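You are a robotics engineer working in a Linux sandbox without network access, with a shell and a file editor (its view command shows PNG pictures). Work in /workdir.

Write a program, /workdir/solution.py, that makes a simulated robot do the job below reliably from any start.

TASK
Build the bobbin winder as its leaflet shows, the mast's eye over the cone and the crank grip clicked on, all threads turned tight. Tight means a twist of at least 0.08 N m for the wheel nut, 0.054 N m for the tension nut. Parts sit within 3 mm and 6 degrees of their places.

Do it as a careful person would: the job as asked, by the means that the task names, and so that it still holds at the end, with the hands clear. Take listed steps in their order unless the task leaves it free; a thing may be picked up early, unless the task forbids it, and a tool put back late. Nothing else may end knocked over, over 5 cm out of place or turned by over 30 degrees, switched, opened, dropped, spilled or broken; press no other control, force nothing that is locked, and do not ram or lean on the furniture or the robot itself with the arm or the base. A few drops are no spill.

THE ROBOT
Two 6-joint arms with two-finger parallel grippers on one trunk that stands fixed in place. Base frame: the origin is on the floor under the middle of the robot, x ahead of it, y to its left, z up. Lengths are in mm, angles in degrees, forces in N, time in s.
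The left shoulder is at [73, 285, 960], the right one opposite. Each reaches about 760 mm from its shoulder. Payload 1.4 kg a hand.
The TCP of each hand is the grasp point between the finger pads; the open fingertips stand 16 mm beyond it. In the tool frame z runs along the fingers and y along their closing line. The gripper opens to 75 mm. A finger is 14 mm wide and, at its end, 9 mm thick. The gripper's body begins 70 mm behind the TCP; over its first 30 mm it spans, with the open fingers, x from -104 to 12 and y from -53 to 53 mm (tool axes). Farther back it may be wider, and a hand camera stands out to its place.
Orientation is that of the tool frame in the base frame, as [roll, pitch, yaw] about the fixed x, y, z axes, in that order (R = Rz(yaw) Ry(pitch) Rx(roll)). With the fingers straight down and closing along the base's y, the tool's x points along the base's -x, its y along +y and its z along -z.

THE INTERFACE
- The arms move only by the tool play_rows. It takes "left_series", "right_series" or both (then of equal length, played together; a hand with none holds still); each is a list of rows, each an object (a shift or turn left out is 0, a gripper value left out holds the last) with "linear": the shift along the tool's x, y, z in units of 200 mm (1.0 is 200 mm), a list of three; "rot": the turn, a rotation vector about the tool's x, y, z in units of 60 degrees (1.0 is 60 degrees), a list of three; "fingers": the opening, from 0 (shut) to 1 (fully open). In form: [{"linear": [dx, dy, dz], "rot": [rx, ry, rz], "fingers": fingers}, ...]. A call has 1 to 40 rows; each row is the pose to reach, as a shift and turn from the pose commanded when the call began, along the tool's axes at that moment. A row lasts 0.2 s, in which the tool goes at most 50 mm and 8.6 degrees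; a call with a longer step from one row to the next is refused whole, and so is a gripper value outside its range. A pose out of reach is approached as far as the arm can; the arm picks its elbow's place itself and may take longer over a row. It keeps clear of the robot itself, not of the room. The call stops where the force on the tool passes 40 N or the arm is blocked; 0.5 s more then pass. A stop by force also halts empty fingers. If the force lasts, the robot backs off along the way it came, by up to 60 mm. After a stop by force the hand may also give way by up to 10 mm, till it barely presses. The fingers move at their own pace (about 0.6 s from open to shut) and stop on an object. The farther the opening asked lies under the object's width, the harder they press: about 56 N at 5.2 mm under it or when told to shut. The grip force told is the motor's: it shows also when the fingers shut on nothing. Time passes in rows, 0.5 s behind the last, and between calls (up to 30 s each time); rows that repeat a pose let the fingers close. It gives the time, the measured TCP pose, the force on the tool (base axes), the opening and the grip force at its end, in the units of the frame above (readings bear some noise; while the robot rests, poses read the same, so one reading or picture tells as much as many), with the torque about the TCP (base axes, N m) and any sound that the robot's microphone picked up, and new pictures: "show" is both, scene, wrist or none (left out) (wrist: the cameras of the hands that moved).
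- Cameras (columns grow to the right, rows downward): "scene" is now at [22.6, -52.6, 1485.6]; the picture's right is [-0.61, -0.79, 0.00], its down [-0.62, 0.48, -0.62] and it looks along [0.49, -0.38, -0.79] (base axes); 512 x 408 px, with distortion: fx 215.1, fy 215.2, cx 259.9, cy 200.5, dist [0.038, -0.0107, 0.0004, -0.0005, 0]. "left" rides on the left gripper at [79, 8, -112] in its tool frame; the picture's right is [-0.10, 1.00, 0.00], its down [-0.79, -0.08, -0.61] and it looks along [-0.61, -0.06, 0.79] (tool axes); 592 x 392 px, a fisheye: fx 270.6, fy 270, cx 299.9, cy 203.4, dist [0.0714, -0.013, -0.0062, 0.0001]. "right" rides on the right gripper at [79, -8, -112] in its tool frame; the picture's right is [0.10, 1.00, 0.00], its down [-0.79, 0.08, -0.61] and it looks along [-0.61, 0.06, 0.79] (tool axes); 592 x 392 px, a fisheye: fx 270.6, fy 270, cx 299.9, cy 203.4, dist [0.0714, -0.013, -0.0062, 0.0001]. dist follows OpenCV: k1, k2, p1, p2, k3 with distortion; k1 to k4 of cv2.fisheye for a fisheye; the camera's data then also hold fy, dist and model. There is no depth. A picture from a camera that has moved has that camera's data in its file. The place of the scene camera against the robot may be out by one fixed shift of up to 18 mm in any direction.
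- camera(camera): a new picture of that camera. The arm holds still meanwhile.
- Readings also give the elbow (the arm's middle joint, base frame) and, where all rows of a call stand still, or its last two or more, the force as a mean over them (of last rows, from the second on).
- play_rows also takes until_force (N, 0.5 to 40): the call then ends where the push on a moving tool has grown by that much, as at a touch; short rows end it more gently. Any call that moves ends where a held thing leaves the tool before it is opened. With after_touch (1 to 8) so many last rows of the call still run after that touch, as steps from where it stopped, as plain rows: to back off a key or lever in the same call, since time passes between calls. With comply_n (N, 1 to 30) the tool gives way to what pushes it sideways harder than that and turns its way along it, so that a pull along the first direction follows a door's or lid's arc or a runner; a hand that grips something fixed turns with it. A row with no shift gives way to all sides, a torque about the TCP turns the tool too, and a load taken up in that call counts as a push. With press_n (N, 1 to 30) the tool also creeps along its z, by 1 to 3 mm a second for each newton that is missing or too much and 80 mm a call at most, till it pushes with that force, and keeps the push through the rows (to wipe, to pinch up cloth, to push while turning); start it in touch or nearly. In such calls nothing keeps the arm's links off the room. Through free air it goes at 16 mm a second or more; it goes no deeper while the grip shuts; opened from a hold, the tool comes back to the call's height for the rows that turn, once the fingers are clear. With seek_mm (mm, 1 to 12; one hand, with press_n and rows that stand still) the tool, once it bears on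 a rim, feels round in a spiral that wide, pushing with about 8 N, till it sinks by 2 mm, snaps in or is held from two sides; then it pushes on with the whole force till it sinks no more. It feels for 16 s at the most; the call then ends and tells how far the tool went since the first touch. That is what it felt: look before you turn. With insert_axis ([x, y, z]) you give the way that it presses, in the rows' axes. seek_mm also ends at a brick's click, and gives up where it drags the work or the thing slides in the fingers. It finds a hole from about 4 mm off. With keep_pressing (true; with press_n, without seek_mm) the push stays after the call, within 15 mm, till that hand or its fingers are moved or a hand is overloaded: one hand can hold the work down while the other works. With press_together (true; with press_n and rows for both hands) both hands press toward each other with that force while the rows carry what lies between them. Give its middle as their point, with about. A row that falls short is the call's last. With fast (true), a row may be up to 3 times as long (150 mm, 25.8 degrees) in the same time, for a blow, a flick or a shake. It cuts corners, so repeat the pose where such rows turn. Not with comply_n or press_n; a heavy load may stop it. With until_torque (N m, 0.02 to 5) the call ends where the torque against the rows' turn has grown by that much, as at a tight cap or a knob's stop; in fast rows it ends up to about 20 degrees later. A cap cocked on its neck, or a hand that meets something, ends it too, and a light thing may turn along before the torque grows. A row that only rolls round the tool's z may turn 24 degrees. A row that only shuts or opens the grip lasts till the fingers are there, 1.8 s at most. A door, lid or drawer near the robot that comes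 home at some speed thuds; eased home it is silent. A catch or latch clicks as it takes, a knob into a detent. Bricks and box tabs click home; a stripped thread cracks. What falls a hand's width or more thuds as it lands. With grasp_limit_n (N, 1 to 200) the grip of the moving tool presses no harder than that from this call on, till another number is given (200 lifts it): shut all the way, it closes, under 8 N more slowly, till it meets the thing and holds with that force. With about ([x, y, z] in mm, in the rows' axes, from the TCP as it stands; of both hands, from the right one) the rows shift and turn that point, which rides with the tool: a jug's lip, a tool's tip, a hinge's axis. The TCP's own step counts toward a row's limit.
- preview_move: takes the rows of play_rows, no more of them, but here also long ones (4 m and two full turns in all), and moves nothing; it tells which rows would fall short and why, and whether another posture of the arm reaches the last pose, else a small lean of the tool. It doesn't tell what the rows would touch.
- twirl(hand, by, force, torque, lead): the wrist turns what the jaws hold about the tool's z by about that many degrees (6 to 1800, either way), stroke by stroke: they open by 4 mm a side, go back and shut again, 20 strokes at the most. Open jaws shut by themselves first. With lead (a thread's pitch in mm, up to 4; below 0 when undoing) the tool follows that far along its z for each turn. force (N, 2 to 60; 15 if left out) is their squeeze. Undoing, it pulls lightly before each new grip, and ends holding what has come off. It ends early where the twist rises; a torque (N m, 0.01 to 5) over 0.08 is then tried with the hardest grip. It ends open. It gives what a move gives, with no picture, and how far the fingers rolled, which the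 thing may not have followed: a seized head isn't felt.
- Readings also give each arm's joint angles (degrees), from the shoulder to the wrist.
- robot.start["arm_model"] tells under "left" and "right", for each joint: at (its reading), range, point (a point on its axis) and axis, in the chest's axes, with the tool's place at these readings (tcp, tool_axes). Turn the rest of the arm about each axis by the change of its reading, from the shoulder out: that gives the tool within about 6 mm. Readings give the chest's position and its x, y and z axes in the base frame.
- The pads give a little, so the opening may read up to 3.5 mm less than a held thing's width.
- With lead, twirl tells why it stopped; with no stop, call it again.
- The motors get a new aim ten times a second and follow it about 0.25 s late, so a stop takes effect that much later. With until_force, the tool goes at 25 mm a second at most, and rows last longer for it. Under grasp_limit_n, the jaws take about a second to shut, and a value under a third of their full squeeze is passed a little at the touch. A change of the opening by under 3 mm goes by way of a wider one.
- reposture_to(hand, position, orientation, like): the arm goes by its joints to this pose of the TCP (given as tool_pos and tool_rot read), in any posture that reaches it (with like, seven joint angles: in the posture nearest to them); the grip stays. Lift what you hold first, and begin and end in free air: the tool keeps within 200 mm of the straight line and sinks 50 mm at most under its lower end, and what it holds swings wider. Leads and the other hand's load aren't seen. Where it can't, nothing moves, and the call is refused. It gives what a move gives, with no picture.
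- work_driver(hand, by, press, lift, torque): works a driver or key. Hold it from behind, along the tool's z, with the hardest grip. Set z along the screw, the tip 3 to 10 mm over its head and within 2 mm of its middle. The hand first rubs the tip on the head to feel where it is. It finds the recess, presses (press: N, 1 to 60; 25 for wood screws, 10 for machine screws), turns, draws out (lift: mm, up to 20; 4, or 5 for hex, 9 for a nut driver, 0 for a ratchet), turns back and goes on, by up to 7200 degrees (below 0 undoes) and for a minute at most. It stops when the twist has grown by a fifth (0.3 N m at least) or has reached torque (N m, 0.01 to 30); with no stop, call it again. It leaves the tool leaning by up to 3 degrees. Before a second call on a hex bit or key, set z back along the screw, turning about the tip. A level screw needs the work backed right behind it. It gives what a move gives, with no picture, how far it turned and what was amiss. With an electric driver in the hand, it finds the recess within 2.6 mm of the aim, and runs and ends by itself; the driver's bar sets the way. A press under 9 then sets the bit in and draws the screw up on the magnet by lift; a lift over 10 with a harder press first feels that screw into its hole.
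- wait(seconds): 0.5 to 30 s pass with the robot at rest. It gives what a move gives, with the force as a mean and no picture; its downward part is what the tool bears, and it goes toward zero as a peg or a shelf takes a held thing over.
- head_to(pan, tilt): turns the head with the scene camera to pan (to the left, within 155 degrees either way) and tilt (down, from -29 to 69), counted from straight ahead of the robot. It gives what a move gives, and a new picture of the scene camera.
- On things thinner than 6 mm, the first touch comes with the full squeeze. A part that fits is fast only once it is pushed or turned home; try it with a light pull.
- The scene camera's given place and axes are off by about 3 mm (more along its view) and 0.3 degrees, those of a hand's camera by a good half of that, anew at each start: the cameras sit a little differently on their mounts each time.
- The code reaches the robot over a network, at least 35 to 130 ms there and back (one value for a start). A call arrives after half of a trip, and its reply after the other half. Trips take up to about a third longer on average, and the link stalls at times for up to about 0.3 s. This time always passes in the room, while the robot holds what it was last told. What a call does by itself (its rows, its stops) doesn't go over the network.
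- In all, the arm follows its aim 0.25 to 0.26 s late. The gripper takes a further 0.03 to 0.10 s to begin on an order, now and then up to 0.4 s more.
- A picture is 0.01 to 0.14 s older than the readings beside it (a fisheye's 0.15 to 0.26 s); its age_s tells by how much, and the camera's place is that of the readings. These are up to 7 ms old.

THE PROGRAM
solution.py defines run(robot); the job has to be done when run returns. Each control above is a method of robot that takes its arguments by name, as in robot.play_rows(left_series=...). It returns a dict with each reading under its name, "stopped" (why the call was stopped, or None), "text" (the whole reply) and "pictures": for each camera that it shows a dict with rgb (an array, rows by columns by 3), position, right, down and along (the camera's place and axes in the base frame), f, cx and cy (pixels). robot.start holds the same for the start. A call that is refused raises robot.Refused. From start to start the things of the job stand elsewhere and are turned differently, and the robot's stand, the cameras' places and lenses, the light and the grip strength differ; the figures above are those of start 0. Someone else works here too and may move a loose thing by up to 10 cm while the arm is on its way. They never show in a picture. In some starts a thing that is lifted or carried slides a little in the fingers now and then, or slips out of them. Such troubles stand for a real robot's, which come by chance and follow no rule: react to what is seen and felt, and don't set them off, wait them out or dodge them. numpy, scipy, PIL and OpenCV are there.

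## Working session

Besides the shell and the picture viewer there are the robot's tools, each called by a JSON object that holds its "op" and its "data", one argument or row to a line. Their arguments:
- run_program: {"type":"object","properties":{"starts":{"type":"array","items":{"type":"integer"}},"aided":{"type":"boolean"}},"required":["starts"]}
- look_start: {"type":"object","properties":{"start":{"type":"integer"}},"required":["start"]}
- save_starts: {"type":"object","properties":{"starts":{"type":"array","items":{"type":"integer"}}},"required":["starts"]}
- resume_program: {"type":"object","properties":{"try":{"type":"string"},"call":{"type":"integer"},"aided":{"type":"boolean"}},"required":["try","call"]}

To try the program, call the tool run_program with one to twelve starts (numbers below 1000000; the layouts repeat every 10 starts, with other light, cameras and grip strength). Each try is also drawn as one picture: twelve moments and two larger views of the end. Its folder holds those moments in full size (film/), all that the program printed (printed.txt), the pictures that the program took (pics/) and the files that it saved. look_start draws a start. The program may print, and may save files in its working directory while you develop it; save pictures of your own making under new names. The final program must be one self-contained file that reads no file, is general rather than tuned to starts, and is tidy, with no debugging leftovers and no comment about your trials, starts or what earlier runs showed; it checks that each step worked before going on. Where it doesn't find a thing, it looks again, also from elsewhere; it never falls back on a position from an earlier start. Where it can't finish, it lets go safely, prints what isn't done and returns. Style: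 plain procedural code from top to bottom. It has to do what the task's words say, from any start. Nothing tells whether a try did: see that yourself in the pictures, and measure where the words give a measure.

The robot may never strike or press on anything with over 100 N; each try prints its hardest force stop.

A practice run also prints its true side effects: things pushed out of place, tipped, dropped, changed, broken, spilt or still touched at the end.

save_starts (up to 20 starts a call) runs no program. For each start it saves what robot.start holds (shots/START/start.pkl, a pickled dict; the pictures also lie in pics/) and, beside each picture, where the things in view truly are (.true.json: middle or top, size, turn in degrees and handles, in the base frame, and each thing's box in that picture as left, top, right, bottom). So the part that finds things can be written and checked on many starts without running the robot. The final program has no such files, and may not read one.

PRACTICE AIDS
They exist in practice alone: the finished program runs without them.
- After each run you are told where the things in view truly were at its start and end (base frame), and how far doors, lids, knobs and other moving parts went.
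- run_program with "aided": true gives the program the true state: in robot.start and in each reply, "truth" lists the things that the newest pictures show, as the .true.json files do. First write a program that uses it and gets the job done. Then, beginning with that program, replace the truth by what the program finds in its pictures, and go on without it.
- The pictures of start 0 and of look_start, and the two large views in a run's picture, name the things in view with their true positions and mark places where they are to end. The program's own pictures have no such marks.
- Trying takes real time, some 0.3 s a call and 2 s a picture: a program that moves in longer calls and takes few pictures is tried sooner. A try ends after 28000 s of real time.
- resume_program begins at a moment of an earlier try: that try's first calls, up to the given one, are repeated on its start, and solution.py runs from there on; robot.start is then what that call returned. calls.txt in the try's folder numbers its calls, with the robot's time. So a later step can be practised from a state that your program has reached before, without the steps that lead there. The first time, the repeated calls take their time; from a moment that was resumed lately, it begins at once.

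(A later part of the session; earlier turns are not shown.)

```bash
cd /workdir; cat src/g_plan.py; cat dev/aid.py dev/hook.py dev/x_mast.py
```

```text
# ------------------------------------------------------------------ choosing a grasp

# For each kind: its width where it is held, and how far over its foot the fingers' lowest corner may be.
GRIPS = {"washer": (22, [-2]), "wheel": (26, [13]), "wheel nut": (22, [2]), "crank grip": (17, [17]),
         "spindle": (18, [12]), "tyre": (27, [2]), "bobbin": (20, [1]), "disc": (26, [-2]), "spring": (11, [4]),
         "tension nut": (18, [2]), "rod": (6, [35, 50, 65]), "seat": (20, [10]), "cone": (29, [45, 62]),
         "mast": (4, [48, 70, 95, 120])}
TALL = ("crank grip", "spindle", "spring", "rod", "cone")       # these fall over easily
EYE_HOLD = 60.0     # farther than this from the mast's stem, the fingers hold its flat eye
MAST_ARM_HOLDS = [SHAPES["mast"][2].T @ shift(0, 0, along) for along in (10, 25, 40, EYE_HOLD + 2)]
TILTS, SPINS = np.r_[-150:-20:10, -20:60:5, 60:151:10], np.arange(0, 360, 10.0)
PAD = 9.0           # from the TCP to the middle of the fingertips
MARGIN = 14.0       # by which the fingers open wider than a part
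LIFT = 40.0
HOPELESS = 200.0    # a cost at which a move isn't tried


def grasps_of(part, T):
    """Tool poses in the frame of a part at T, by hold and tilt, and by spin."""
    holds = [shift(0, 0, low) for low in GRIPS[part.kind][1]] + (MAST_ARM_HOLDS if part.kind == "mast" else [])
    holds = np.array([hold @ turn("z", heading((T @ hold)[2])) for hold in holds])
    height = 7 * (abs(np.cos(np.radians(TILTS))) + abs(np.sin(np.radians(TILTS))))
    tilted = shift(0, 0, height) @ pointing(0, TILTS) @ shift(0, 0, -PAD)
    return (holds[:, None, None] @ turn("z", SPINS) @ tilted[:, None]).reshape(-1, len(SPINS), 4, 4)


def off_axis(grasps):
    return norm(apply(grasps, [(0, 0, PAD)])[..., 0, :2], axis=-1)


def floor_under(points, below, part):
    """The height of the table, or of the highest flat top lower than below, under each point."""
    floor = np.full(points.shape[:-1], TABLE)
    for thing in job.things:
        for s in placed(thing.shape[:1], thing.T) if thing is not part and upright(thing) else ():
            if s.r[0] + s.half.min() > 20:
                top = s.T[2, 3] + s.z[1]
                over = norm(np.maximum(abs(apply(inv(s.T), points)[..., :2]) - s.half, 0), axis=-1) < s.r[0] + 2
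                floor = np.where(over & (top < below), np.maximum(floor, top), floor)
    return floor


def over_floor(tools, part):
    """How far the tools must be raised to clear what the part lies on, and how far the fingertips then reach under their middle."""
    half = GRIPS[part.kind][0] / 2
    tips = apply(tools, [(x, side * (half + y), 16) for y in (1, 5 + MARGIN / 2) for side in (1, -1) for x in (7, -7)]
                 + [(x, side * (half + 8 + MARGIN / 2), z) for side in (1, -1) for x, z in FINGER_STEPS])
    middle = apply(tools, [(0, 0, PAD)])[..., 2]
    floor = floor_under(tips, middle + 2, part)
    lift = np.maximum((floor - tips[..., 2]).max(-1), 0)
    higher = np.maximum(tips[..., :2, 2].min(-1), tips[..., 2:4, 2].min(-1))
    return lift, np.maximum(middle[..., 0], floor.max(-1) + 3) - lift - higher


def tools_for(part, T, grasps):
    return shift(0, 0, over_floor(T @ grasps, part)[0]) @ T @ grasps


def backed_off(tools):
    return shift(0, 0, 12) @ tools @ shift(0, 0, -40)


def crowding(middles, radii, slabs):
    """The cost of coming near the slabs; the first axis counts the poses along one way."""
    return 30 * np.sum(np.exp(-np.maximum(clearance(middles, radii, slabs, 15.0).min(0), -12) / 3) - np.exp(-5), -1)


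def opening(part):
    return GRIPS[part.kind][0] + MARGIN


def rate_tools(hand, tools, width, rise, slabs, own=()):
    """The cost of coming to each tool pose at this opening, and of going up from it by rise."""
    ways = np.array([shift(0, 0, 4) @ tools, tools @ shift(0, 0, -18), backed_off(tools)]
                    + [shift(0, 0, up) @ tools for up in np.linspace(0, rise, int(rise / 30) + 2)[1:]])
    q = joints_for(hand, ways)
    room, cost = room_in_joints(hand, q).min(0), np.full(tools.shape[:-2], np.inf)
    fine = (room > 0) & (tools[..., 2, 2] < 0.1)
    for some in np.array_split(np.flatnonzero(fine), fine.sum() // 400 + 1) if fine.any() else ():
        joints, count = q.reshape(len(ways), -1, 6)[:, some], 2 * len(FINGER_BALLS)
        middles, radii = arm_balls(hand, joints, hand_balls(width))
        cost.flat[some] = (crowding(middles[..., :count, :], radii[:count], slabs[1:]) + crowding(middles[:3], radii, own)
                           + crowding(middles[..., count:, :], radii[count:] + 3, slabs)
                           + np.maximum(8 - room.flat[some], 0) ** 2 / 3 + np.sum((joints[0, :, 4:] / (45, 75)) ** 2, -1))
    return cost


def rate_sight(hand, tools, spots, part):
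    """The cost of what stands between the hand's camera and these spots."""
    eyes = (tools @ mount(hand))[..., :3, 3]
    return 1.5 * np.maximum(8 - sight_gaps(eyes, spots[..., None, :], obstacles(skip=[part], room=False)), 0)


def pinch_on_arm(grasps):
    """How far the fingers that shut on the mast's stem would push its arm aside, and so turn it."""
    x, y, z = np.moveaxis(apply(inv(grasps), [(*share * MAST_EYE, MAST_TOP) for share in (0.05, 0.1, 0.15, 0.2, 0.3)]), -1, 0)
    depth = np.max([np.minimum(np.minimum(x - front, 7 - x), end - z) for front, end in FINGER_STEPS], 0)
    return np.clip(depth + 4, 0, abs(y)).max(-1)


def rate_taking(hand, part, T, skip=(), to_mount=False):
    """The grasps with which a part at T can be taken, and their costs."""
    grasps = grasps_of(part, T)
    if to_mount:
        grasps = grasps[rate_aiming(hand, part, grasps).min(1) < 50]
    lift, bite = over_floor(T @ grasps, part)
    tools, cost, fine = shift(0, 0, lift) @ T @ grasps, np.full(bite.shape, np.inf), bite > 0.3
    cost[fine] = 40 * np.exp(-bite[fine] / 1.2) + rate_tools(
        hand, tools[fine], opening(part), LIFT, obstacles(hand, [part, *skip], parked=True), slabs_of([(s, 0) for s in placed(part.shape, T)]))
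    cost += (off_axis(grasps) / 20) ** 2 + 60 * (off_axis(grasps) > EYE_HOLD) * (1 - grasps[..., 2, 1] ** 2)
    if part.kind == "mast":
        cost += (off_axis(grasps) < 5) * 4 * pinch_on_arm(grasps) ** 2
    for missed in part.missed:
        cost += 25 * (norm((tools - missed)[..., :3, :3], axis=(-2, -1)) < 0.6)
    fine = cost < HOPELESS
    if fine.any():
        cost[fine] += rate_sight(hand, tools[fine], apply(tools[fine], [(0, 0, PAD)])[:, 0], part)
    if len(part.shape) == 1:
        fine &= cost == cost.min(1, keepdims=True)
    order = np.argsort(cost[fine])[:200]
    return grasps[fine][order], cost[fine][order]


def rate_aiming(hand, part, grasps):
    """The cost of guiding a part's foot in these grasps: the camera must show it, steeply, but past the fingers and the cone's own top."""
    eye = grasps @ mount(hand)
    slant = np.degrees(np.arccos(unit(eye[..., :3, 3])[..., 2]))
    sideways, down, _ = np.moveaxis(unit(inv(eye)[..., :3, 3]), -1, 0)
    lowest = -0.15 if part.kind == "mast" else 0.15
    return ((slant / 55) ** 8 + (part.kind == "cone") * 2 * np.maximum(25 - slant, 0) + (norm(grasps[..., :3, 3], axis=-1) / 50) ** 2
            + (off_axis(grasps) / 3) ** 2 + 200 * np.maximum(np.maximum(down - lowest, -0.55 - down), np.maximum(abs(sideways) - 0.4, 0)))


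def rate_putting(hand, part, grasps, goal):
    """The cost of bringing the part to each of the goal's poses (columns) in each grasp (rows)."""
    tools = goal.poses @ grasps[:, None]
    cost = rate_tools(hand, tools, opening(part), goal.rise, obstacles(hand, [part], parked=True)) + goal.costs
    fine = cost < HOPELESS
    if goal.step and fine.any():
        up = shift(0, 0, goal.step.mouth - goal.step.rest + 4)
        cost[fine] += rate_sight(hand, up @ tools[fine], (up @ goal.poses[0])[:3, 3], part)
        cost += rate_aiming(hand, part, grasps)[:, None]
    return cost


def with_stroke(cost):
    """Adds to the cost of each spin that of turning on clockwise from it."""
    ahead = np.maximum.accumulate([np.roll(cost, k, -1) for k in range(1, 17)])
    return cost + 0.6 * np.minimum(ahead - np.minimum(cost, HOPELESS), 60).clip(0).mean(0)


def rate_carrying(part, T, goal):
    """For each of the goal's poses, the best plan to bring the part there from T."""
    plans = [Record(cost=np.inf, to=to) for to in goal.poses]
    for hand in HANDS:
        grasps, taking = rate_taking(hand, part, T, to_mount=goal.step and part.kind == "mast")
        if len(grasps):
            putting = rate_putting(hand, part, grasps, goal)
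            costs = taking[:, None] + (with_stroke(putting) if goal.step and goal.step.twist else putting)
            for plan, column in zip(plans, costs.T):
                if column.min() < plan.cost:
                    vars(plan).update(cost=column.min(), hand=hand, grasp=grasps[np.argmin(column)])
    return plans


def cheapest(plans):
    return min(plans, key=lambda plan: plan.cost, default=Record(cost=np.inf))


def rate_turning(mast, goal):
    """For each way round that the mast can stand in its socket, the cost of lifting it out and in again until it stands right."""
    moves = np.array([[plan.cost + 20 for plan in rate_carrying(mast, T, goal)] for T in goal.poses])
    costs = np.array([0, 150, 150, 150.0])
    for _ in range(3):
        costs = np.minimum(costs, (moves + costs).min(1))
    return costs


def goal_of(step, part):
    """The poses in which a step may leave its part, with their costs and the height to come down from."""
    yaws, costs = SPINS, 0.0
    if step.kind == "wheel":
        yaws = np.arange(100.0, 261, 20)
        costs = (abs(wrap(heading(job.base.T[:3, 0]) + yaws - heading(-job.base.T[:3, 3]))) / 60) ** 2
    if step.kind == "mast":
        yaws = np.arange(0, 360, 90.0)
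    place = apply(first(step.host).T, (*step.at, step.rest))
    goal = Record(poses=pose(job.base.T[:3, :3], place) @ turn("z", yaws), costs=costs, rise=step.top - step.rest + 15, step=step)
    if step.kind == "mast":
        goal.costs = part.turning = rate_turning(part, goal) if part.turning is None else part.turning
    return goal


def free_places(part, count):
    """A goal of some poses in which the part can rest on the table, away from everything else."""
    rests = turn("z", np.arange(0, 360, 20))
    if part.kind == "mast":
        rests = (rests[:, None] @ shift(-90, 0, 5.6) @ turn("y", 91)
                 @ turn("z", np.array([94, -94, 120, -120]) - heading(MAST_EYE))).reshape(-1, 4, 4)
    x, y = np.meshgrid(np.arange(-400, -20, 20.0), np.arange(60 - job.wall, -10, 20.0))
    poses = (job.bench @ shift(x.ravel(), y.ravel(), 0)[:, None] @ rests).reshape(-1, 4, 4)
    poses[:, 2, 3] += TABLE - job.bench[2, 3]
    poses = np.random.default_rng(len(job.sightings)).permutation(poses)[:4000]
    balls = part_balls(part.shape)
    middles = apply(poses, balls[:, :3])
    gaps = clearance(middles, balls[:, 3], obstacles(skip=[part])[1:], 70.0).min(-1)
    reach = np.min([norm(middles.mean(1) - shoulder(hand), axis=-1) for hand in HANDS], 0)
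    costs = 40 * np.exp(-gaps / 14) + 100 * (~on_bench(middles, 25).all(1) | (middles[..., 0].min(1) < 270) | (gaps < 12))
    chosen = np.argsort(np.round((costs + ((reach - 460) / 60) ** 2) / 5), kind="stable")[:count]
    raised = (part.kind == "mast") * (apply(poses[chosen], [(*MAST_EYE, MAST_TOP)])[:, 0, 2] > TABLE + 20)
    return Record(poses=poses[chosen], costs=costs[chosen] + 30 * raised, rise=LIFT, step=None)


def plan_detour(part, goal):
    """The best plan to lay the part down elsewhere; with a goal, its cost includes that of taking the part on from there."""
    plans = sorted(rate_carrying(part, part.T, free_places(part, 100)), key=lambda plan: plan.cost)
    plans = [plan for plan in plans[:40] if plan.cost < min(plans[0].cost + 40, HOPELESS)]
    for plan in plans:
        plan.cost += min(cheapest(rate_carrying(part, plan.to, goal)).cost, HOPELESS) if goal else 0.0
    return cheapest(plans)


def taking_cost(part, T, skip=()):
    return min(np.min(rate_taking(hand, part, T, skip)[1], initial=HOPELESS) for hand in HANDS)


def plan_drag(part):
    """The best plan to set the shut fingertips on a flat part, and to draw it over the table to a handier place."""
    spots = (apply(part.T, [(0, 0, 8), (0, 0, 22), (0, 0, 36)]) + 4.5 * UP if part.kind == "mast"
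             else apply(part.T, [(0, 0, part.shape[0].z[-1])]))
    balls, ways = part_balls(placed(part.shape, part.T)), 80 * turn("z", np.arange(0, 360, 20))[:, :3, 0]
    swept = balls[:, :3] + np.linspace(0.3, 1.1, 4)[:, None, None, None] * ways[:, None]
    ends = spots.mean(0) + ways
    costs = (crowding(swept, balls[:, 3], obstacles(skip=[part])[1:]) + 200 * ~on_bench(ends, 40)
             + np.min([norm(ends - shoulder(hand), axis=1) for hand in HANDS], 0) / 4
             + 40 * np.exp(-(apply(inv(job.bench), ends)[:, 1] + job.wall) / 60))
    way, plans = ways[np.argmin(costs)], []
    yaw, tilt, roll = (a.ravel() for a in np.meshgrid(range(-60, 61, 15), [0, 15, 30, 40, 45, 50, 55], range(-90, 91, 30)))
    for hand in HANDS:
        turns = pointing(heading(spots[0] - shoulder(hand)) + yaw, tilt) @ turn("z", roll)
        corners = apply(turns, [(x, y, 16) for x in (7, -7) for y in (5, -5)])
        weights = np.exp(corners[..., 2:].min(1, keepdims=True) - corners[..., 2:])
        tools = pose(place=spots[:, None] - 0.03 * way - (weights * corners).sum(1) / weights.sum(1)) @ turns
        slabs = obstacles(hand, [part], parked=True)
        cost = rate_tools(hand, tools, 0, 10, slabs) + rate_tools(hand, shift(*way) @ tools, 0, 10, slabs)
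        plans.append(Record(cost=cost.min(), hand=hand, way=way, tool=tools.reshape(-1, 4, 4)[np.argmin(cost)],
                            spot=spots[np.argmin(cost.min(1))]))
    return cheapest(plans)


def hindrance(part):
    """The loose thing that lies on the part or on the base, or badly hinders taking the part, or None."""
    balls, cost = part_balls(placed(part.shape, part.T)), taking_cost(part, part.T)
    over_base = np.vstack([part_balls(placed([bar((-110, y, 10), (120, y, 10), 6)], job.base.T)) for y in (-48, -24, 0, 24, 48)])
    balls = np.vstack([balls, over_base])
    for thing in sorted(job.things, key=lambda t: t.kind != "mast"):
        if thing is not part and thing.kind in GRIPS and thing.T is not None and thing.seat is None:
            slabs = slabs_of([(s, 0) for s in placed(thing.shape, thing.T)])
            on_top = clearance(balls[:, :3] + np.arange(4, 60, 5)[:, None, None] * UP, balls[:, 3], slabs).min() < 1
            near = norm(middle_of(thing) - middle_of(part)) < 220
            if on_top and not upright(thing) or near and cost > 30 and taking_cost(part, part.T, [thing]) < cost - 25:
                return thing
    return None
NAMES={'washer':'thrust washer','wheel':'drive wheel','wheel nut':'wheel nut','crank grip':'crank grip','spindle':'winder spindle','tyre':'rubber tyre','bobbin':'plastic bobbin','disc':'tension disc0','disc2':'tension disc1','spring':'tension spring','tension nut':'tension nut','rod':'cone rod','seat':'cone seat','cone':'winding cone'}
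def true_base():
    b=job.robot.truth.get('winder base'); return b and shift(*b['centre'][:2],TABLE)@turn('z',b['yaw'])
def true_of(part,origin=None):
    if true_base() is None or where(part) is None: return None
    n=NAMES.get(part.kind,'thread mast').rstrip('0'); off=true_base()@inv(job.base.T); p=apply(off,where(part)[:3,3])
    ts=[t for t in job.robot.newest if t['name']==n]
    if not ts: return None
    t=min(ts,key=lambda t:norm(np.array(t['centre'])-p)); c=apply(inv(true_base()),t['centre'])
    c=c-[0,0,t['size'][2]/2] if part.kind!='mast' else c-(inv(job.base.T)@where(part))[:3,:3]@[-29,-20.5,79]
    return np.r_[c-(0 if origin is None else origin),t['tilt']].round(1)
def inb(T): return (inv(job.base.T)@T)[:3,3]
def tl(T): return int(round((180-lean(T))*np.sign(-T[2,0])))
def wrapf(name,after=None,before=None):
    f=globals()[name]
    def g(*a,**k):
        if before: before(*a,**k)
        r=f(*a,**k)
        if after: after(r,*a,**k)
        return r
    globals()[name]=g
def caller(n=3): return _sys._getframe(n).f_code.co_name
def _m(r,w,touching=False):
    part=w.part
    log('  touch' if touching else '  near',r.round(1),'true',true_of(part,inb(mouth_of(w.step))),'slip',step_of(inv(part.grasped)@part.in_hand)[3:].round(1),'sc',job.hs,job.bs,*(['SLID',part.slid] if part.slid else []))
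wrapf('measure',_m)
wrapf('sight_held',lambda r,*a,**k:setattr(job,'hs',round(r.score,2)))
wrapf('sight_base',lambda r,*a,**k:setattr(job,'bs',round(r.score,2)))
wrapf('pick',lambda r,hand,part,G,lift=True:log(' picked w',job.arms[hand].width,'sc',getattr(job,'hs',0),'slip',step_of(inv(part.grasped)@part.in_hand).round(1),'err',true_of(part,inb(where(part))),*(['SLID',part.slid] if part.slid else [])),lambda hand,part,G,lift=True:log(' pick',part.kind,hand,'tilt',tl(part.T@G),'at',G[:3,3].round(0)))
def _ft(r,view,thing,search=0.):
    if caller(3)=='approach' or caller(4)=='inspect': log('  see',thing.kind,'pick' if caller(3)=='approach' else 'insp',r.score,r.colour,(r.T-thing.T)[:3,3].round(1))
wrapf('fit_thing',_ft)
wrapf('find',lambda r,views,th:log(' find',th.kind,r,len(views),true_of(th,inb(th.T)) if r else ''))
wrapf('inspect_mast',lambda r,m,h:log(' inspect mast',r,true_of(m,inb(m.T))))
wrapf('find_again',None,lambda th:log(' FIND AGAIN',th.kind))
wrapf('lay_down',lambda r,hand,part,T:log(' laid',part.kind,T[:3,3].round(0),'err',true_of(part,inb(T))))
wrapf('is_seated',lambda r,part,step,views:log(' seated',r,len(views),'seen',None if part.T is None else (inb(part.T)-inb(mouth_of(step))-[0,0,step.rest-step.mouth]).round(1),'true',true_of(part,inb(mouth_of(step))+[0,0,step.rest-step.mouth])))
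wrapf('lower_cone',lambda r,w:log('  cone lowered',r))
wrapf('sight_rod',lambda r,v:log('   rod top',(inb(first('rod').T@shift(0,0,85))-[*HOLE,91]).round(1),'true',true_of(first('rod'),np.array([*HOLE,6]))))
_call0=call
def call(control,**k):
    try: return _call0(control,**k)
    except Trouble as t: log('  REFUSED',t); raise
def _tk0(hand): job.tk=(job.arms[hand].q,job.robot.last['clock'])
def _tk1(r,hand):
    d=job.arms[hand].q-job.tk[0]
    if abs(d).max()>0.35: log('  takeover moved',d.round(1),job.robot.last['clock']-job.tk[1])
wrapf('take_over',_tk1,_tk0)
wrapf('plan_work',lambda w,*a:log(' work yaw',w.yaw,'stroke',w.stroke,'tilt',tl(tool_over(w,UP))))
wrapf('sight_crank',lambda r,v,a:log('   crank',r,heading(first('wheel').seat[:3,0])))
wrapf('eye_is_over_cone',lambda r,m:log(' eye',r,heading(m.seat[:3,0])))
wrapf('has_entered',lambda r,w:log('  in?',r,foot_of(w).round(1)))
wrapf('rub',lambda r,w,m,rad,*a:log('  rub',np.round(m[:2],1),rad,foot_of(w).round(1)))
wrapf('lower',lambda r,w:log('  lowered',r))
wrapf('catches',lambda r,w,m:log('  catches',r))
wrapf('withdraw',None,lambda w:log('  withdraw'))
wrapf('bear_down',lambda r,w,n:log('  push',n,foot_of(w).round(1)))
def _o(r,w,place,to,*a,**k):
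    if to>0: log('  stroke',round(turned_by(w)),'M',r[w.hand+'_moment'][2],'w',job.arms[w.hand].width,'z',foot_of(w)[2],'STOP' if r['stopped'] else '')
wrapf('swing',_o)
def _c(r,control,**k):
    s=[l for l in sounds() if l.strip() and 'picture' not in l]
    if r.get('stopped') and 'until_torque' not in k or any(w in r['text'] for w in ('click','thud','crack','heard','sound')): log('  TEXT',r.get('stopped'),s)
wrapf('call',_c)
def _sr(views):
    for h in HANDS: log(h,job.arms[h].fault.round(1),sum(s.hand==h and s.site is not None for s in job.sightings))
    if true_base() is not None: log('base off',step_of(inv(true_base())@job.base.T),'wall',job.wall)
wrapf('survey_room',_sr)
wrapf('find_parts',lambda r,v:checkpoint('survey'))
wrapf('fit_on',lambda r,part,step:log('RESULT',step.kind,r,'cpu',int(_time.process_time())),lambda part,step:log('STEP',step.kind,job.attempt))
wrapf('do_step',lambda r,step:checkpoint(step.kind))
_print=print
def print(*a): log('PRINT',*a); _print(*a)
_QUIET|={'<listcomp>'}
_fit2=fit
def _sv(r,view,part,touching=False): save('fit',view.n,part.kind,r.T,r.T,r.score,r.count,view.T,[])
wrapf('sight_held',_sv)
wrapf('drag',None,lambda part,p:log(' DRAG',part.kind,p.hand,round(p.cost),p.way.round(0),'lean',round(180-lean(p.tool)),'from',part.T[:3,3].round(0)))
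wrapf('plan_detour',lambda p,part,goal:log(' detour',part.kind,round(min(p.cost,999))))
wrapf('rate_turning',lambda c,*a:log(' turning',c.round(0)))
def _tm():
    t=[t for t in job.robot.newest if t['name']=='thread mast']; b=job.robot.truth.get('winder base')
    return (wrap(t[0]['yaw']-b['yaw']),t[0]['tilt']) if t and b else None
def _s0(w): job.ih=w.part.in_hand; job.ev=dict(in_hand=w.part.in_hand,held=inv(w.offset)@tool(w.hand),hand=w.hand,base=job.base.T,things=[(t.kind,t.T) for t in job.things if t is not w.part])
def _s1(r,w):
    save('side',r.view.n,job.ev,r.T,r.score,r.view.T); save('fit',r.view.n,'mast',r.T,r.T,r.score,r.count,r.view.T,[])
    log('   side',r.score,r.count,'base',job.bs,'moved',step_of(inv(job.ih)@inv(job.ev['held'])@r.T).round(1),'yaw',round(yaw_on_base(r.T)),round(lean(r.T)),'true',_tm())
wrapf('sight_from_side',_s1,_s0)
wrapf('watch',lambda r,w:log('  watch',r,round(norm((tool(other(w.hand))@mount(other(w.hand))-w.mouth)[:3,3]))))

# ---- dev only
import pickle as _pk, time as _time, sys as _sys, traceback as _tb, os as _os
np.set_printoptions(precision=2,suppress=True,linewidth=200)
class _Proxy:
    def __init__(s,robot): s.r=robot; s.start=robot.start; s.Refused=robot.Refused; s.n=0; s.f=open('calls.pkl','wb'); s.truth={}; s.note('start',{},robot.start); s.last=robot.start
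    def note(s,name,k,r):
        if r.get('truth'): s.newest=r['truth']
        for t in r.get('truth',[]):
            key=t['name']
            if key=='tension disc':
                ds=[k_ for k_ in s.truth if k_.startswith(key)]; near=[k_ for k_ in ds if norm(np.subtract(s.truth[k_]['centre'],t['centre']))<5]
                key=near[0] if near else key+str(len(ds))
            s.truth[key]=t
        rr=dict(r); rr['pictures']={c:{a:b for a,b in p.items() if a!='rgb'} for c,p in r.get('pictures',{}).items()}
        _pk.dump(('call',s.n,name,k,rr),s.f); s.f.flush(); s.last=r if 'clock' in r else s.last
    def __getattr__(s,name):
        def f(**k):
            s.n+=1; r=getattr(s.r,name)(**k); s.note(name,k,r); return r
        return f
def log(*a):
    t=' '.join(str(round(float(x),2)) if isinstance(x,(float,np.floating)) else str(x) for x in a)
    with open('log.txt','a') as f: f.write(f'[{job.robot.n} {job.robot.last["clock"]:.0f}] {t}\n')
def save(*a): _pk.dump(a,job.robot.f); job.robot.f.flush()
_view_of=view_of
def view_of(picture,hand=None):
    v=_view_of(picture,hand); v.n=job.robot.n; save('view',v.n,{k:x for k,x in vars(v).items() if k not in('rgb','open','slopes','maps','tints')},{h:(a.fault,a.mount) for h,a in job.arms.items()}); return v
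_fit=fit
def fit(view,shape,T,spread,search=0.,cover=(),guesses=(np.eye(4),)):
    f=_fit(view,shape,T,spread,search,cover,guesses); name=[k for k,x in SHAPES.items() if x is shape]; f.name=name
    if _sys._getframe(1).f_code.co_name not in _QUIET: save('fit',view.n,name[0] if name else shape,T,f.T,f.score,f.count,view.T,list(cover))
    return f
_QUIET=set()
def checkpoint(tag):
    log('CHECKPOINT',tag); st={k:v for k,v in vars(job).items() if k not in('robot',)}
    _pk.dump((st,job.robot.truth),open(f'ckpt_{job.robot.n}.pkl','wb'))
def restore(robot,path):
    st,truth=_pk.load(open(path,'rb')); vars(job).clear(); vars(job).update(st); job.robot=robot; robot.truth=truth; robot.n=int(path.split('_')[-1][:-4]); robot.newest=[]
    for t in job.things:
        if t.kind in SHAPES and not getattr(t,'own_shape',False): t.shape=SHAPES[t.kind]
_run=globals().get('run')
def run(robot):
    p=_Proxy(robot); job.robot=p; t0=_time.process_time()
    try: (globals().get('main') or _run)(p)
    except Exception: log(_tb.format_exc()); print(_tb.format_exc()[-400:])
    log('END cpu',_time.process_time()-t0)
def sounds(): return [l for l in job.robot.last['text'].split(chr(10)) if not l.startswith(('left','right','chest','head','clock'))]
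def resume(robot,run,n):
    restore(robot,_glob.glob(f'/workdir/runs/{run}_*/ckpt_{n}.pkl')[0]); r=robot.wait(seconds=0.5); was={h:a.q for h,a in job.arms.items()}; note_readings(r)
    for h in HANDS:
        if abs(was[h]-job.arms[h].q).max()>0.3: log('resume differs',h,job.arms[h].q-was[h]); take_over(h)
import glob as _glob
def main(robot):
    wake(robot); get_ready()
    for st in STEPS[11:]: do_step(st)
```

```bash
cd /workdir; for s in 120 122 126; do echo == $s; sed -n '/STEP mast/,$p' runs/033_start$s/log.txt | cut -c1-150 | head -90; done; cat dev/sides.py
```

```text
== 120
[167 358] STEP mast 0
[167 358]  turning [ 0. 53. 93. 59.]
[176 381]  inspect mast True [-2.2  2.7 -0.9 92. ]
[176 381]  detour mast 28
[176 381]  pick mast right tilt 14 at [ 4. -8. 80.]
[179 407]   see mast pick 0.6 0.82 [1.1 3.  0.6]
[181 411]   see mast pick 0.62 0.88 [-0.1  0.  -0.1]
[186 419]  picked w 2.2 sc 0.49 slip [-0.2  0.3  0.4  0.   0.1  0.1] err [ 0.5  0.  -2.7 92. ]
[187 421]   takeover moved [ 0.   0.1 -0.5  0.5 -0.  -0. ] 2.3
[194 437]  laid mast [ 311. -335.  746.] err [ 4.9  4.1  0.9 92. ]
[203 452]  inspect mast True [ 5.2  0.5 -1.1 92. ]
[203 452]  pick mast right tilt -30 at [ 4. -7. 84.]
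[206 462]   see mast pick 0.6 0.9 [-1.2  0.   0.7]
[209 468]   see mast pick 0.64 0.89 [-0.3 -0.9  0.9]
[214 476]  picked w 2.2 sc 0.71 slip [-0.9 -0.7 -2.7  1.1 -1.5 -0.1] err [ 4.5  0.8  0.5 92. ]
[214 476]  work yaw 0.0 stroke 0.0 tilt 61
[218 493]   watch True 409
[220 493]    side 0.49 208 base 0.48 moved [-1.9 -1.  -6.  -5.   7.5 -3.8] yaw -1 2 true (5.0, 1)
[220 493]   near [ 0.6  0.7 14.4] true [-0.8  1.1 14.   1. ] slip [ 0.5 -1.1  0.2] sc 0.69 0.48
[223 500]    side 0.46 182 base 0.53 moved [ 0.5  0.2 -2.5 -1.3  2.4 -0.8] yaw -2 0 true (0.0, 1)
[223 500]   near [0.3 0.6 5. ] true [-0.1  1.1  4.9  1. ] slip [ 0.9 -1.7  0.3] sc 0.72 0.53
[224 508]   in? False [ 0.6 -0.9 -0.7]
[226 508]    side 0.53 194 base 0.48 moved [-2.1 -0.9 -8.8 -5.2  7.7 -3.8] yaw -9 2 true (-1.0, 1)
[226 508]   touch [-4.9  7.9 -4. ] true [ 3.7 -7.5 -0.8  1. ] slip [-0.  0.  0.] sc 0.74 0.48
[228 521]   rub [ 0.9 -1.2] 2.0 [ 0.7 -4.6 -9.7]
[228 521]   in? True [ 0.7 -4.6 -9.7]
[230 526]   push 3 [ -2.3   2.5 -11.2]
[232 526]    side 0.45 210 base 0.46 moved [ 0.1  0.1 -3.1 -0.3  0.3 -0.1] yaw -2 1 true (1.0, 8)
[232 526]   touch [ -1.5   2.  -11.1] true [ 5.7 -7.4 -8.7  8. ] slip [-0.2 -0.8  0.1] sc 0.73 0.46
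[233 538]   rub [ 0. -0.] 2.0 [ -0.9   1.2 -11.5]
[235 543]   push 5 [ -0.5   2.4 -13.3]
[237 543]    side 0.43 210 base 0.44 moved [-0.4 -0.6 -4.5  0.9 -1.   0.6] yaw -4 1 true (1.0, 7)
[237 543]   touch [ -3.5   3.5 -12.9] true [ 5.8 -6.6 -9.8  7. ] slip [-0.4 -1.   0.3] sc 0.68 0.44
[238 556]   rub [ 0.3 -1.5] 2.5 [ -0.9   1.6 -12.7]
[240 561]   push 7 [ -2.1   4.  -15.2]
[242 561]    side 0.47 205 base 0.4 moved [  0.9   0.7 -11.8  -0.7   0.8  -0.5] yaw -12 2 true (1.0, 6)
[242 561]   touch [ -2.3   3.6 -15.8] true [  5.3  -6.5 -10.9   6. ] slip [-0.6 -1.5 -0.2] sc 0.71 0.4
[244 573]   push 7 [ -2.3   4.5 -16.4]
[246 573]    side 0.42 199 base 0.41 moved [ 0.1  0.3 -3.3 -1.1  1.2 -0.8] yaw -3 1 true (1.0, 6)
[246 573]   touch [ -2.8   4.2 -16.1] true [  5.2  -5.9 -11.8   6. ] slip [-1.1 -1.8  0.1] sc 0.66 0.41
[247 586]   rub [ 0. -0.] 3.0 [ -1.6   3.7 -15.8]
[249 591]   push 9 [ -2.5   3.9 -18.4]
[251 591]    side 0.48 194 base 0.37 moved [ 0.5  0.4 -8.4 -1.1  1.2 -0.5] yaw -9 1 true (1.0, 5)
[251 591]   touch [ -2.8   3.7 -18.4] true [  5.   -5.  -13.6   5. ] slip [-1.5 -1.9  0.1] sc 0.62 0.37
[253 604]   push 9 [ -2.    3.6 -20. ]
[255 604]    side 0.48 211 base 0.48 moved [-0.9 -0.5 -8.3  1.9 -1.9  1.2] yaw -8 1 true (1.0, 5)
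[255 604]   touch [ -2.    3.7 -20. ] true [  5.8  -4.9 -14.3   5. ] slip [-1.6 -1.9  0.1] sc 0.53 0.48
[255 604]   lowered True
[264 624]  seated True 2 seen [0.2 0.3 0.5] true [ 0.2 -0.3  0.2  2. ]
[264 624]  eye True -0.53
[264 624] RESULT mast True cpu 211
[264 624] CHECKPOINT mast
[264 624] END cpu 210.7
== 122
[218 473] STEP mast 0
[218 473]  turning [ 0. 31. 75. 30.]
[229 503]  inspect mast True [ 0.1 -1.5 -1.1 92. ]
[229 503]  detour mast 67
[229 503]  pick mast right tilt 42 at [ 4. -6. 86.]
[232 524]   see mast pick 0.58 0.86 [-0.5 -0.  -0.6]
[236 533]   see mast pick 0.32 0.81 [0.1 0.3 0.6]
[242 543]  picked w 2.3 sc 0.57 slip [-0.5  0.1  0.8  0.4 -0.3 -0.9] err [-0.4 -0.6 -2.  93. ]
[250 560]  laid mast [ 620. -266.  746.] err [-2.1 -2.8  0.9 92. ]
[259 576]  inspect mast True [-1.  -2.4  1.9 92. ]
[259 576]  detour mast 65
[259 576]  pick mast right tilt -23 at [ 4. -7. 82.]
[262 606]   see mast pick 0.64 0.93 [-0.6  0.8  1.5]
[264 610]   see mast pick 0.6 0.92 [0.6 0.8 1.1]
[269 617]  picked w 2.2 sc 0.8 slip [-1.1 -0.1  0.5  0.5 -1.5  1.2] err [-2.5 -2.2  0.  92. ]
[269 617]  work yaw 90.0 stroke 0.0 tilt 71
[273 632]   watch True 474
[275 632]    side 0.62 184 base 0.56 moved [ 2.1  1.1 -0.3 -0.5  0.7 -0.5] yaw 91 3 true (91.0, 3)
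[275 632]   near [ 0.4 -3.8 17.3] true [ 0.5 -4.1 17.   3. ] slip [0. 0. 0.] sc 0.75 0.56
[278 639]    side 0.56 182 base 0.58 moved [ 0.4  0.  -0.5 -0.5  0.8 -0.6] yaw 90 0 true (90.0, 1)
[278 639]   near [-0.   0.2  6.2] true [-0.3  0.   6.3  1. ] slip [ 0. -0.  0.] sc 0.75 0.58
[279 647]   in? False [ 0.6 -0.2 -0.6]
[281 647]    side 0.59 184 base 0.61 moved [ 0.1  0.2 -0.6 -0.3  0.5 -0.2] yaw 90 0 true (91.0, 1)
[281 647]   touch [ 2.  -0.8  0.7] true [ 2.5 -0.6  0.2  1. ] slip [ 0. -0.  0.] sc 0.74 0.61
[282 659]   rub [-0.4  0.1] 2.0 [  4.6   2.4 -13.8]
[282 659]   in? True [  4.6   2.4 -13.8]
[285 664]   push 3 [  2.8   1.9 -23.4]
[287 664]    side 0.71 149 base 0.6 moved [ 1.4  0.8 -0.3 -1.2  1.8 -0.7] yaw 90 1 true (90.0, 2)
[287 664]   touch [  0.4   0.1 -24.4] true [  0.2   0.  -23.9   2. ] slip [-0.  0.  0.] sc 0.68 0.6
[287 664]   lowered True
[296 682]  seated True 2 seen [-0.4  0.6  0.1] true [-0.  -0.1  0.1  2. ]
[296 682]  eye False 90.71
[296 682] RESULT mast False cpu 232
[299 689] STEP mast 1
[299 689]  pick mast left tilt 48 at [ 7.  0. 86.]
[300 695]   takeover moved [-0.   0.2 -0.4  0.2 -0.1  0. ] 6.2
[302 699]   see mast pick 0.61 0.7 [0.6 1.8 0.1]
[304 703]   see mast pick 0.67 0.57 [0.1 0.  0.3]
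[307 706]  picked w 2.5 sc 0.54 slip [-0.3 -0.2 -1.4  0.2 -0.6 -0.4] err [-7.  -1.7  0.6  2. ]
[307 706]  work yaw 0.0 stroke 0.0 tilt 50
[308 710]   takeover moved [-0.1 -0.3  0.4 -0.3 -0.  -0.1] 3.1
[311 720]   watch True 344
[313 720]    side 0.46 157 base 0.6 moved [  0.   -0.8 -11.1   2.3   0.2   1.3] yaw -10 1 true (-15.0, 1)
[313 720]   near [-1.1 -2.5 14.6] true [-4.3  7.  14.7  1. ] slip [-0.  -2.1 -0.6] sc 0.52 0.6
[316 726]    side 0.41 157 base 0.62 moved [ 0.1  2.9  7.   2.2 -0.   1.5] yaw 7 3 true (-16.0, 1)
[316 726]   near [ 0.2 -1.1  5.3] true [-2.2  8.2  4.9  1. ] slip [-0.1 -2.2 -0.5] sc 0.59 0.62
[317 733]   in? False [ 1.6  0.  -0.5]
[319 733]    side 0.53 158 base 0.63 moved [ 0.   0.  -6.8  2.3  0.3  1.2] yaw -7 0 true (-17.0, 0)
[319 733]   touch [3.1 1.6 1.3] true [-0.2  7.9  0.2  0. ] slip [ 0. -0.  0.] sc 0.57 0.63
[320 746]   rub [-0.7 -0. ] 2.0 [ 0.6 -1.2  0.2]
[320 746]   in? False [ 0.6 -1.2  0.2]
[321 754]   rub [-1.   0.7] 2.7 [ 0.4 -1.5  0.2]
[321 754]   in? False [ 0.4 -1.5  0.2]
[321 754]   withdraw
[327 759]    side 0.49 150 base 0.63 moved [ 0.2 -1.8 -4.   1.   0.2  0.1] yaw -2 2 true (-13.0, 1)
[327 759]   near [-0.6 -1.1 14.1] true [-7.2  6.9 13.   1. ] slip [ 0.1 -0.1 -0.7] sc 0.58 0.63
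[329 768]   in? False [ 0.4 -0.2 -0.5]
[331 768]    side 0.46 147 base 0.65 moved [ 0.1 -0.1 -4.8 -0.4 -0.  -0.3] yaw -4 0 true (-16.0, 1)
[331 768]   touch [-1.  -0.3  0.2] true [-7.2  9.3  0.2  1. ] slip [ 0.1 -0.1 -0.5] sc 0.58 0.65
[332 780]   rub [-0.5  0. ] 2.2 [-0.3 -0.5  0.5]
[332 780]   in? False [-0.3 -0.5  0.5]
[333 789]   rub [-0.3  0.3] 2.9 [ 0.7 -0.7 -0.1]
[333 789]   in? False [ 0.7 -0.7 -0.1]
[333 789]   withdraw
[339 793]    side 0.4 165 base 0.65 moved [-0.2  1.7 -9.3  0.1  0.1 -0. ] yaw -9 2 true (-18.0, 1)
[339 793]   near [-0.8  0.9 15.1] true [-4.4  9.9 15.   1. ] slip [ 0.3  0.  -0.6] sc 0.59 0.65
[341 802]   in? False [-0.8 -0.9 -0.7]
[343 802]    side 0.38 164 base 0.66 moved [ 0.1  0.1  1.  -0.2 -0.1  0.1] yaw 1 1 true (-18.0, 1)
[343 802]   touch [-1.8 -1.5  0.6] true [-5.4  9.  -0.1  1. ] slip [-0.2 -0.  -0.1] sc 0.53 0.66
[344 814]   rub [-0.1  0.3] 2.4 [ 0.6 -1.7  0.4]
[344 814]   in? False [ 0.6 -1.7  0.4]
[345 823]   rub [-0.5  1.3] 3.1 [-0.  -2.3  0.6]
[345 823]   in? False [-0.  -2.3  0.6]
[345 823]   withdraw
[351 828]    side 0.4 149 base 0.64 moved [ 0.  -1.3 -3.1  0.8  0.2  0.3] yaw -3 2 true (-19.0, 1)
[351 828]   near [ 0.8 -2.  14.9] true [-6.5  8.6 14.3  1. ] slip [ 0.4  0.2 -0.4] sc 0.57 0.64
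[353 836]   in? False [ 1.4 -1.3 -0.5]
[355 836]    side 0.44 140 base 0.63 moved [ 0.1 -0.2 -5.2  0.5  0.2 -0. ] yaw -5 0 true (-19.0, 1)
[355 836]   touch [-0.9  0.7  0.1] true [-7.5 11.8 -0.1  1. ] slip [ 0.   0.1 -0.3] sc 0.54 0.63
[356 848]   rub [0.1 0.2] 2.6 [ 0.5  0.4 -0.1]
[356 848]   in? False [ 0.5  0.4 -0.1]
[357 857]   rub [-0.2 -0.1] 3.3 [ 0.4  0.4 -0. ]
[357 857]   in? False [ 0.4  0.4 -0. ]
[357 857]   withdraw
[363 862]    side 0.4 165 base 0.63 moved [ 0.1 -0.6 -0.3  0.2  0.   0. ] yaw 0 1 true (-19.0, 1)
[363 862]   near [-0.8 -0.6 14.2] true [-4.3 10.1 14.1  1. ] slip [ 0.3  0.2 -0.5] sc 0.58 0.63
[365 871]   in? False [ 2.7 -0.4 -0.7]
[367 871]    side 0.5 150 base 0.63 moved [ 0.1 -1.  -7.2  0.4  0.1  0.3] yaw -7 1 true (-19.0, 1)
[367 871]   touch [2.2 1.6 0.4] true [1.4 9.1 0.8 1. ] slip [0. 0. 0.] sc 0.58 0.63
[368 883]   rub [-0.3 -0.1] 2.8 [-0.9 -2.6  0.6]
== 126
[201 413] STEP mast 0
[201 413]  turning [ 0. 32. 33. 32.]
[210 436]  inspect mast True [ 3.9  2.7  0.  92. ]
[210 436]  DRAG mast right 8 [-80.   0.   0.] lean 55 from [ 639. -186.  745.]
[211 446]   takeover moved [-0.   0.2 -0.5  0.2 -0.1 -0. ] 9.2
[226 473]  inspect mast False [  88.2 -159.4  -18.1   92. ]
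[226 473]  FIND AGAIN mast
[236 500]  find mast True 2 [ 5.9  1.9 -1.7 92. ]
[236 500]  detour mast 999
[236 500] PRINT Trying the mast again: no hand can bring the mast to its place
[244 522] STEP mast 1
[253 535]  inspect mast True [ 3.7  2.7 -0.2 92. ]
[253 535]  detour mast 999
[253 535] PRINT Trying the mast again: no hand can bring the mast to its place
[259 551] STEP mast 2
[270 569]  inspect mast True [ 1.6  5.1  0.  92. ]
[270 569]  DRAG mast right 39 [-80.   0.   0.] lean 55 from [ 641. -193.  749.]
[286 606]  inspect mast True [ 1.9  3.6 -2.9 92. ]
[286 606]  detour mast 137
[286 606]  pick mast right tilt 50 at [-61. -48. 151.]
[287 624]   takeover moved [-0.  -0.1  1.  -0.6 -0.  -0. ] 18.9
[289 627]   see mast pick 0.68 0.89 [-3.  -0.3 -0.6]
[293 636]   see mast pick 0.42 0.85 [-0.6  0.2  0.1]
[296 641] PRINT Trying the mast again: the fingers missed the mast
[304 656] STEP mast 3
[315 672]  inspect mast True [ 0.9  5.9 -0.9 92. ]
[315 672]  detour mast 999
[315 672] PRINT Trying the mast again: no hand can bring the mast to its place
[323 695] STEP mast 4
[332 708]  inspect mast True [-0.1  2.5 -0.8 92. ]
[332 708]  DRAG mast right 57 [-80.   0.   0.] lean 55 from [ 644. -192.  749.]
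[345 747]   takeover moved [ 0.   0.3 -0.6  0.3  0.   0.1] 0.9
[350 753]  inspect mast True [ 0.7  5.   0.4 92. ]
[350 753]  detour mast 54
[350 753]  pick mast right tilt 20 at [ 3. -8. 54.]
[353 772]   see mast pick 0.72 0.92 [2.2 3.2 2.8]
[356 778]   see mast pick 0.62 0.88 [-0.2  0.7 -0. ]
[361 786]  picked w 2.3 sc 0.75 slip [-0.4 -0.1 -2.3  2.   0.6 -1.1] err [ 1.4  1.6 -1.  92. ]
[362 789]   takeover moved [ 0.1 -0.3  0.6 -0.5  0.  -0.1] 2.2
[369 804]  laid mast [293. -82. 746.] err [ 1.5  4.8  0.9 92. ]
[380 823]  inspect mast True [-0.7  1.8 -2.7 92. ]
[380 823]  pick mast left tilt -33 at [ 4. -7. 84.]
[383 836]   see mast pick 0.57 0.9 [-2.   2.2 -1.6]
[387 844]   see mast pick 0.59 0.89 [-0.3 -0.1  0.8]
[392 852]  picked w 2.2 sc 0.78 slip [ 0.2  1.1 -1.4 -1.5  0.3  1.9] err [ 2.6  1.1 -2.2 92. ]
[392 852]  work yaw -0.0 stroke 0.0 tilt 59
[396 866]   watch True 557
[398 866]    side 0.73 118 base 0.76 moved [-0.  -0.3  1.2 -0.5  1.1 -0.4] yaw 3 1 true (0.0, 0)
[398 866]   near [ 1.2  1.3 12.5] true [ 0.9  0.6 12.   0. ] slip [ 0. -0.  0.] sc 0.74 0.76
[401 872]    side 0.64 96 base 0.76 moved [ 0.3  0.4  3.9 -0.1  0.2 -0.1] yaw 3 0 true (-3.0, 0)
[401 872]   near [ 1.5 -1.5  6.5] true [-1.2  0.1  5.6  0. ] slip [ 0. -0. -0.] sc 0.75 0.76
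[402 879]   in? False [-0.8  0.3 -0.2]
[404 879]    side 0.63 53 base 0.72 moved [ 0.8  0.3 -0.4  0.1 -0.1  0.1] yaw -3 0 true (-6.0, 0)
[404 879]   touch [-0.7 -1.4  0.8] true [-1.6 -0.2  0.   0. ] slip [-0.  0.  0.] sc 0.75 0.72
[405 891]   rub [-0.2  0.6] 2.0 [ 0.7 -4.7 -7.1]
[405 891]   in? True [ 0.7 -4.7 -7.1]
[408 897]   push 4 [  0.7  -2.4 -23.5]
[410 897]    side 0.71 57 base 0.74 moved [ 0.5  0.2  2.3 -0.1  0.1 -0.1] yaw 3 0 true (0.0, 2)
[410 897]   touch [  1.3  -1.9 -23.1] true [ -0.3  -1.  -24.    2. ] slip [ 0. -0. -0.] sc 0.67 0.74
[410 897]   lowered True
[419 916]  seated True 2 seen [ 0.3  0.1 -0.2] true [0.1 0.5 0.2 2. ]
[419 916]  eye True 0.26
[419 916] RESULT mast True cpu 290
[419 916] CHECKPOINT mast
[419 916] END cpu 289.51
exec(open('/workdir/dev/common.py').read())
ims=[]
for arg in sys.argv[1:]:
    r,ns=arg.split(':'); run,L=load(r)
    for n in map(int,ns.split(',')):
        e=[e for e in L if e[0]=='side' and e[1]==n][0]; v=get_view(run,L,n); v.T=e[5]; T0=e[2]['held']@e[2]['in_hand']
        for raw in (1,0): ims.append(label(crop(v,SHAPES['mast'],e[3],(-10,-10,70),130,380,raw,more=[(SHAPES['base'],e[2]['base'],())]),f'{r[-3:]}:{n} {e[4]:.2f}'))
sheet(ims,4)
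```

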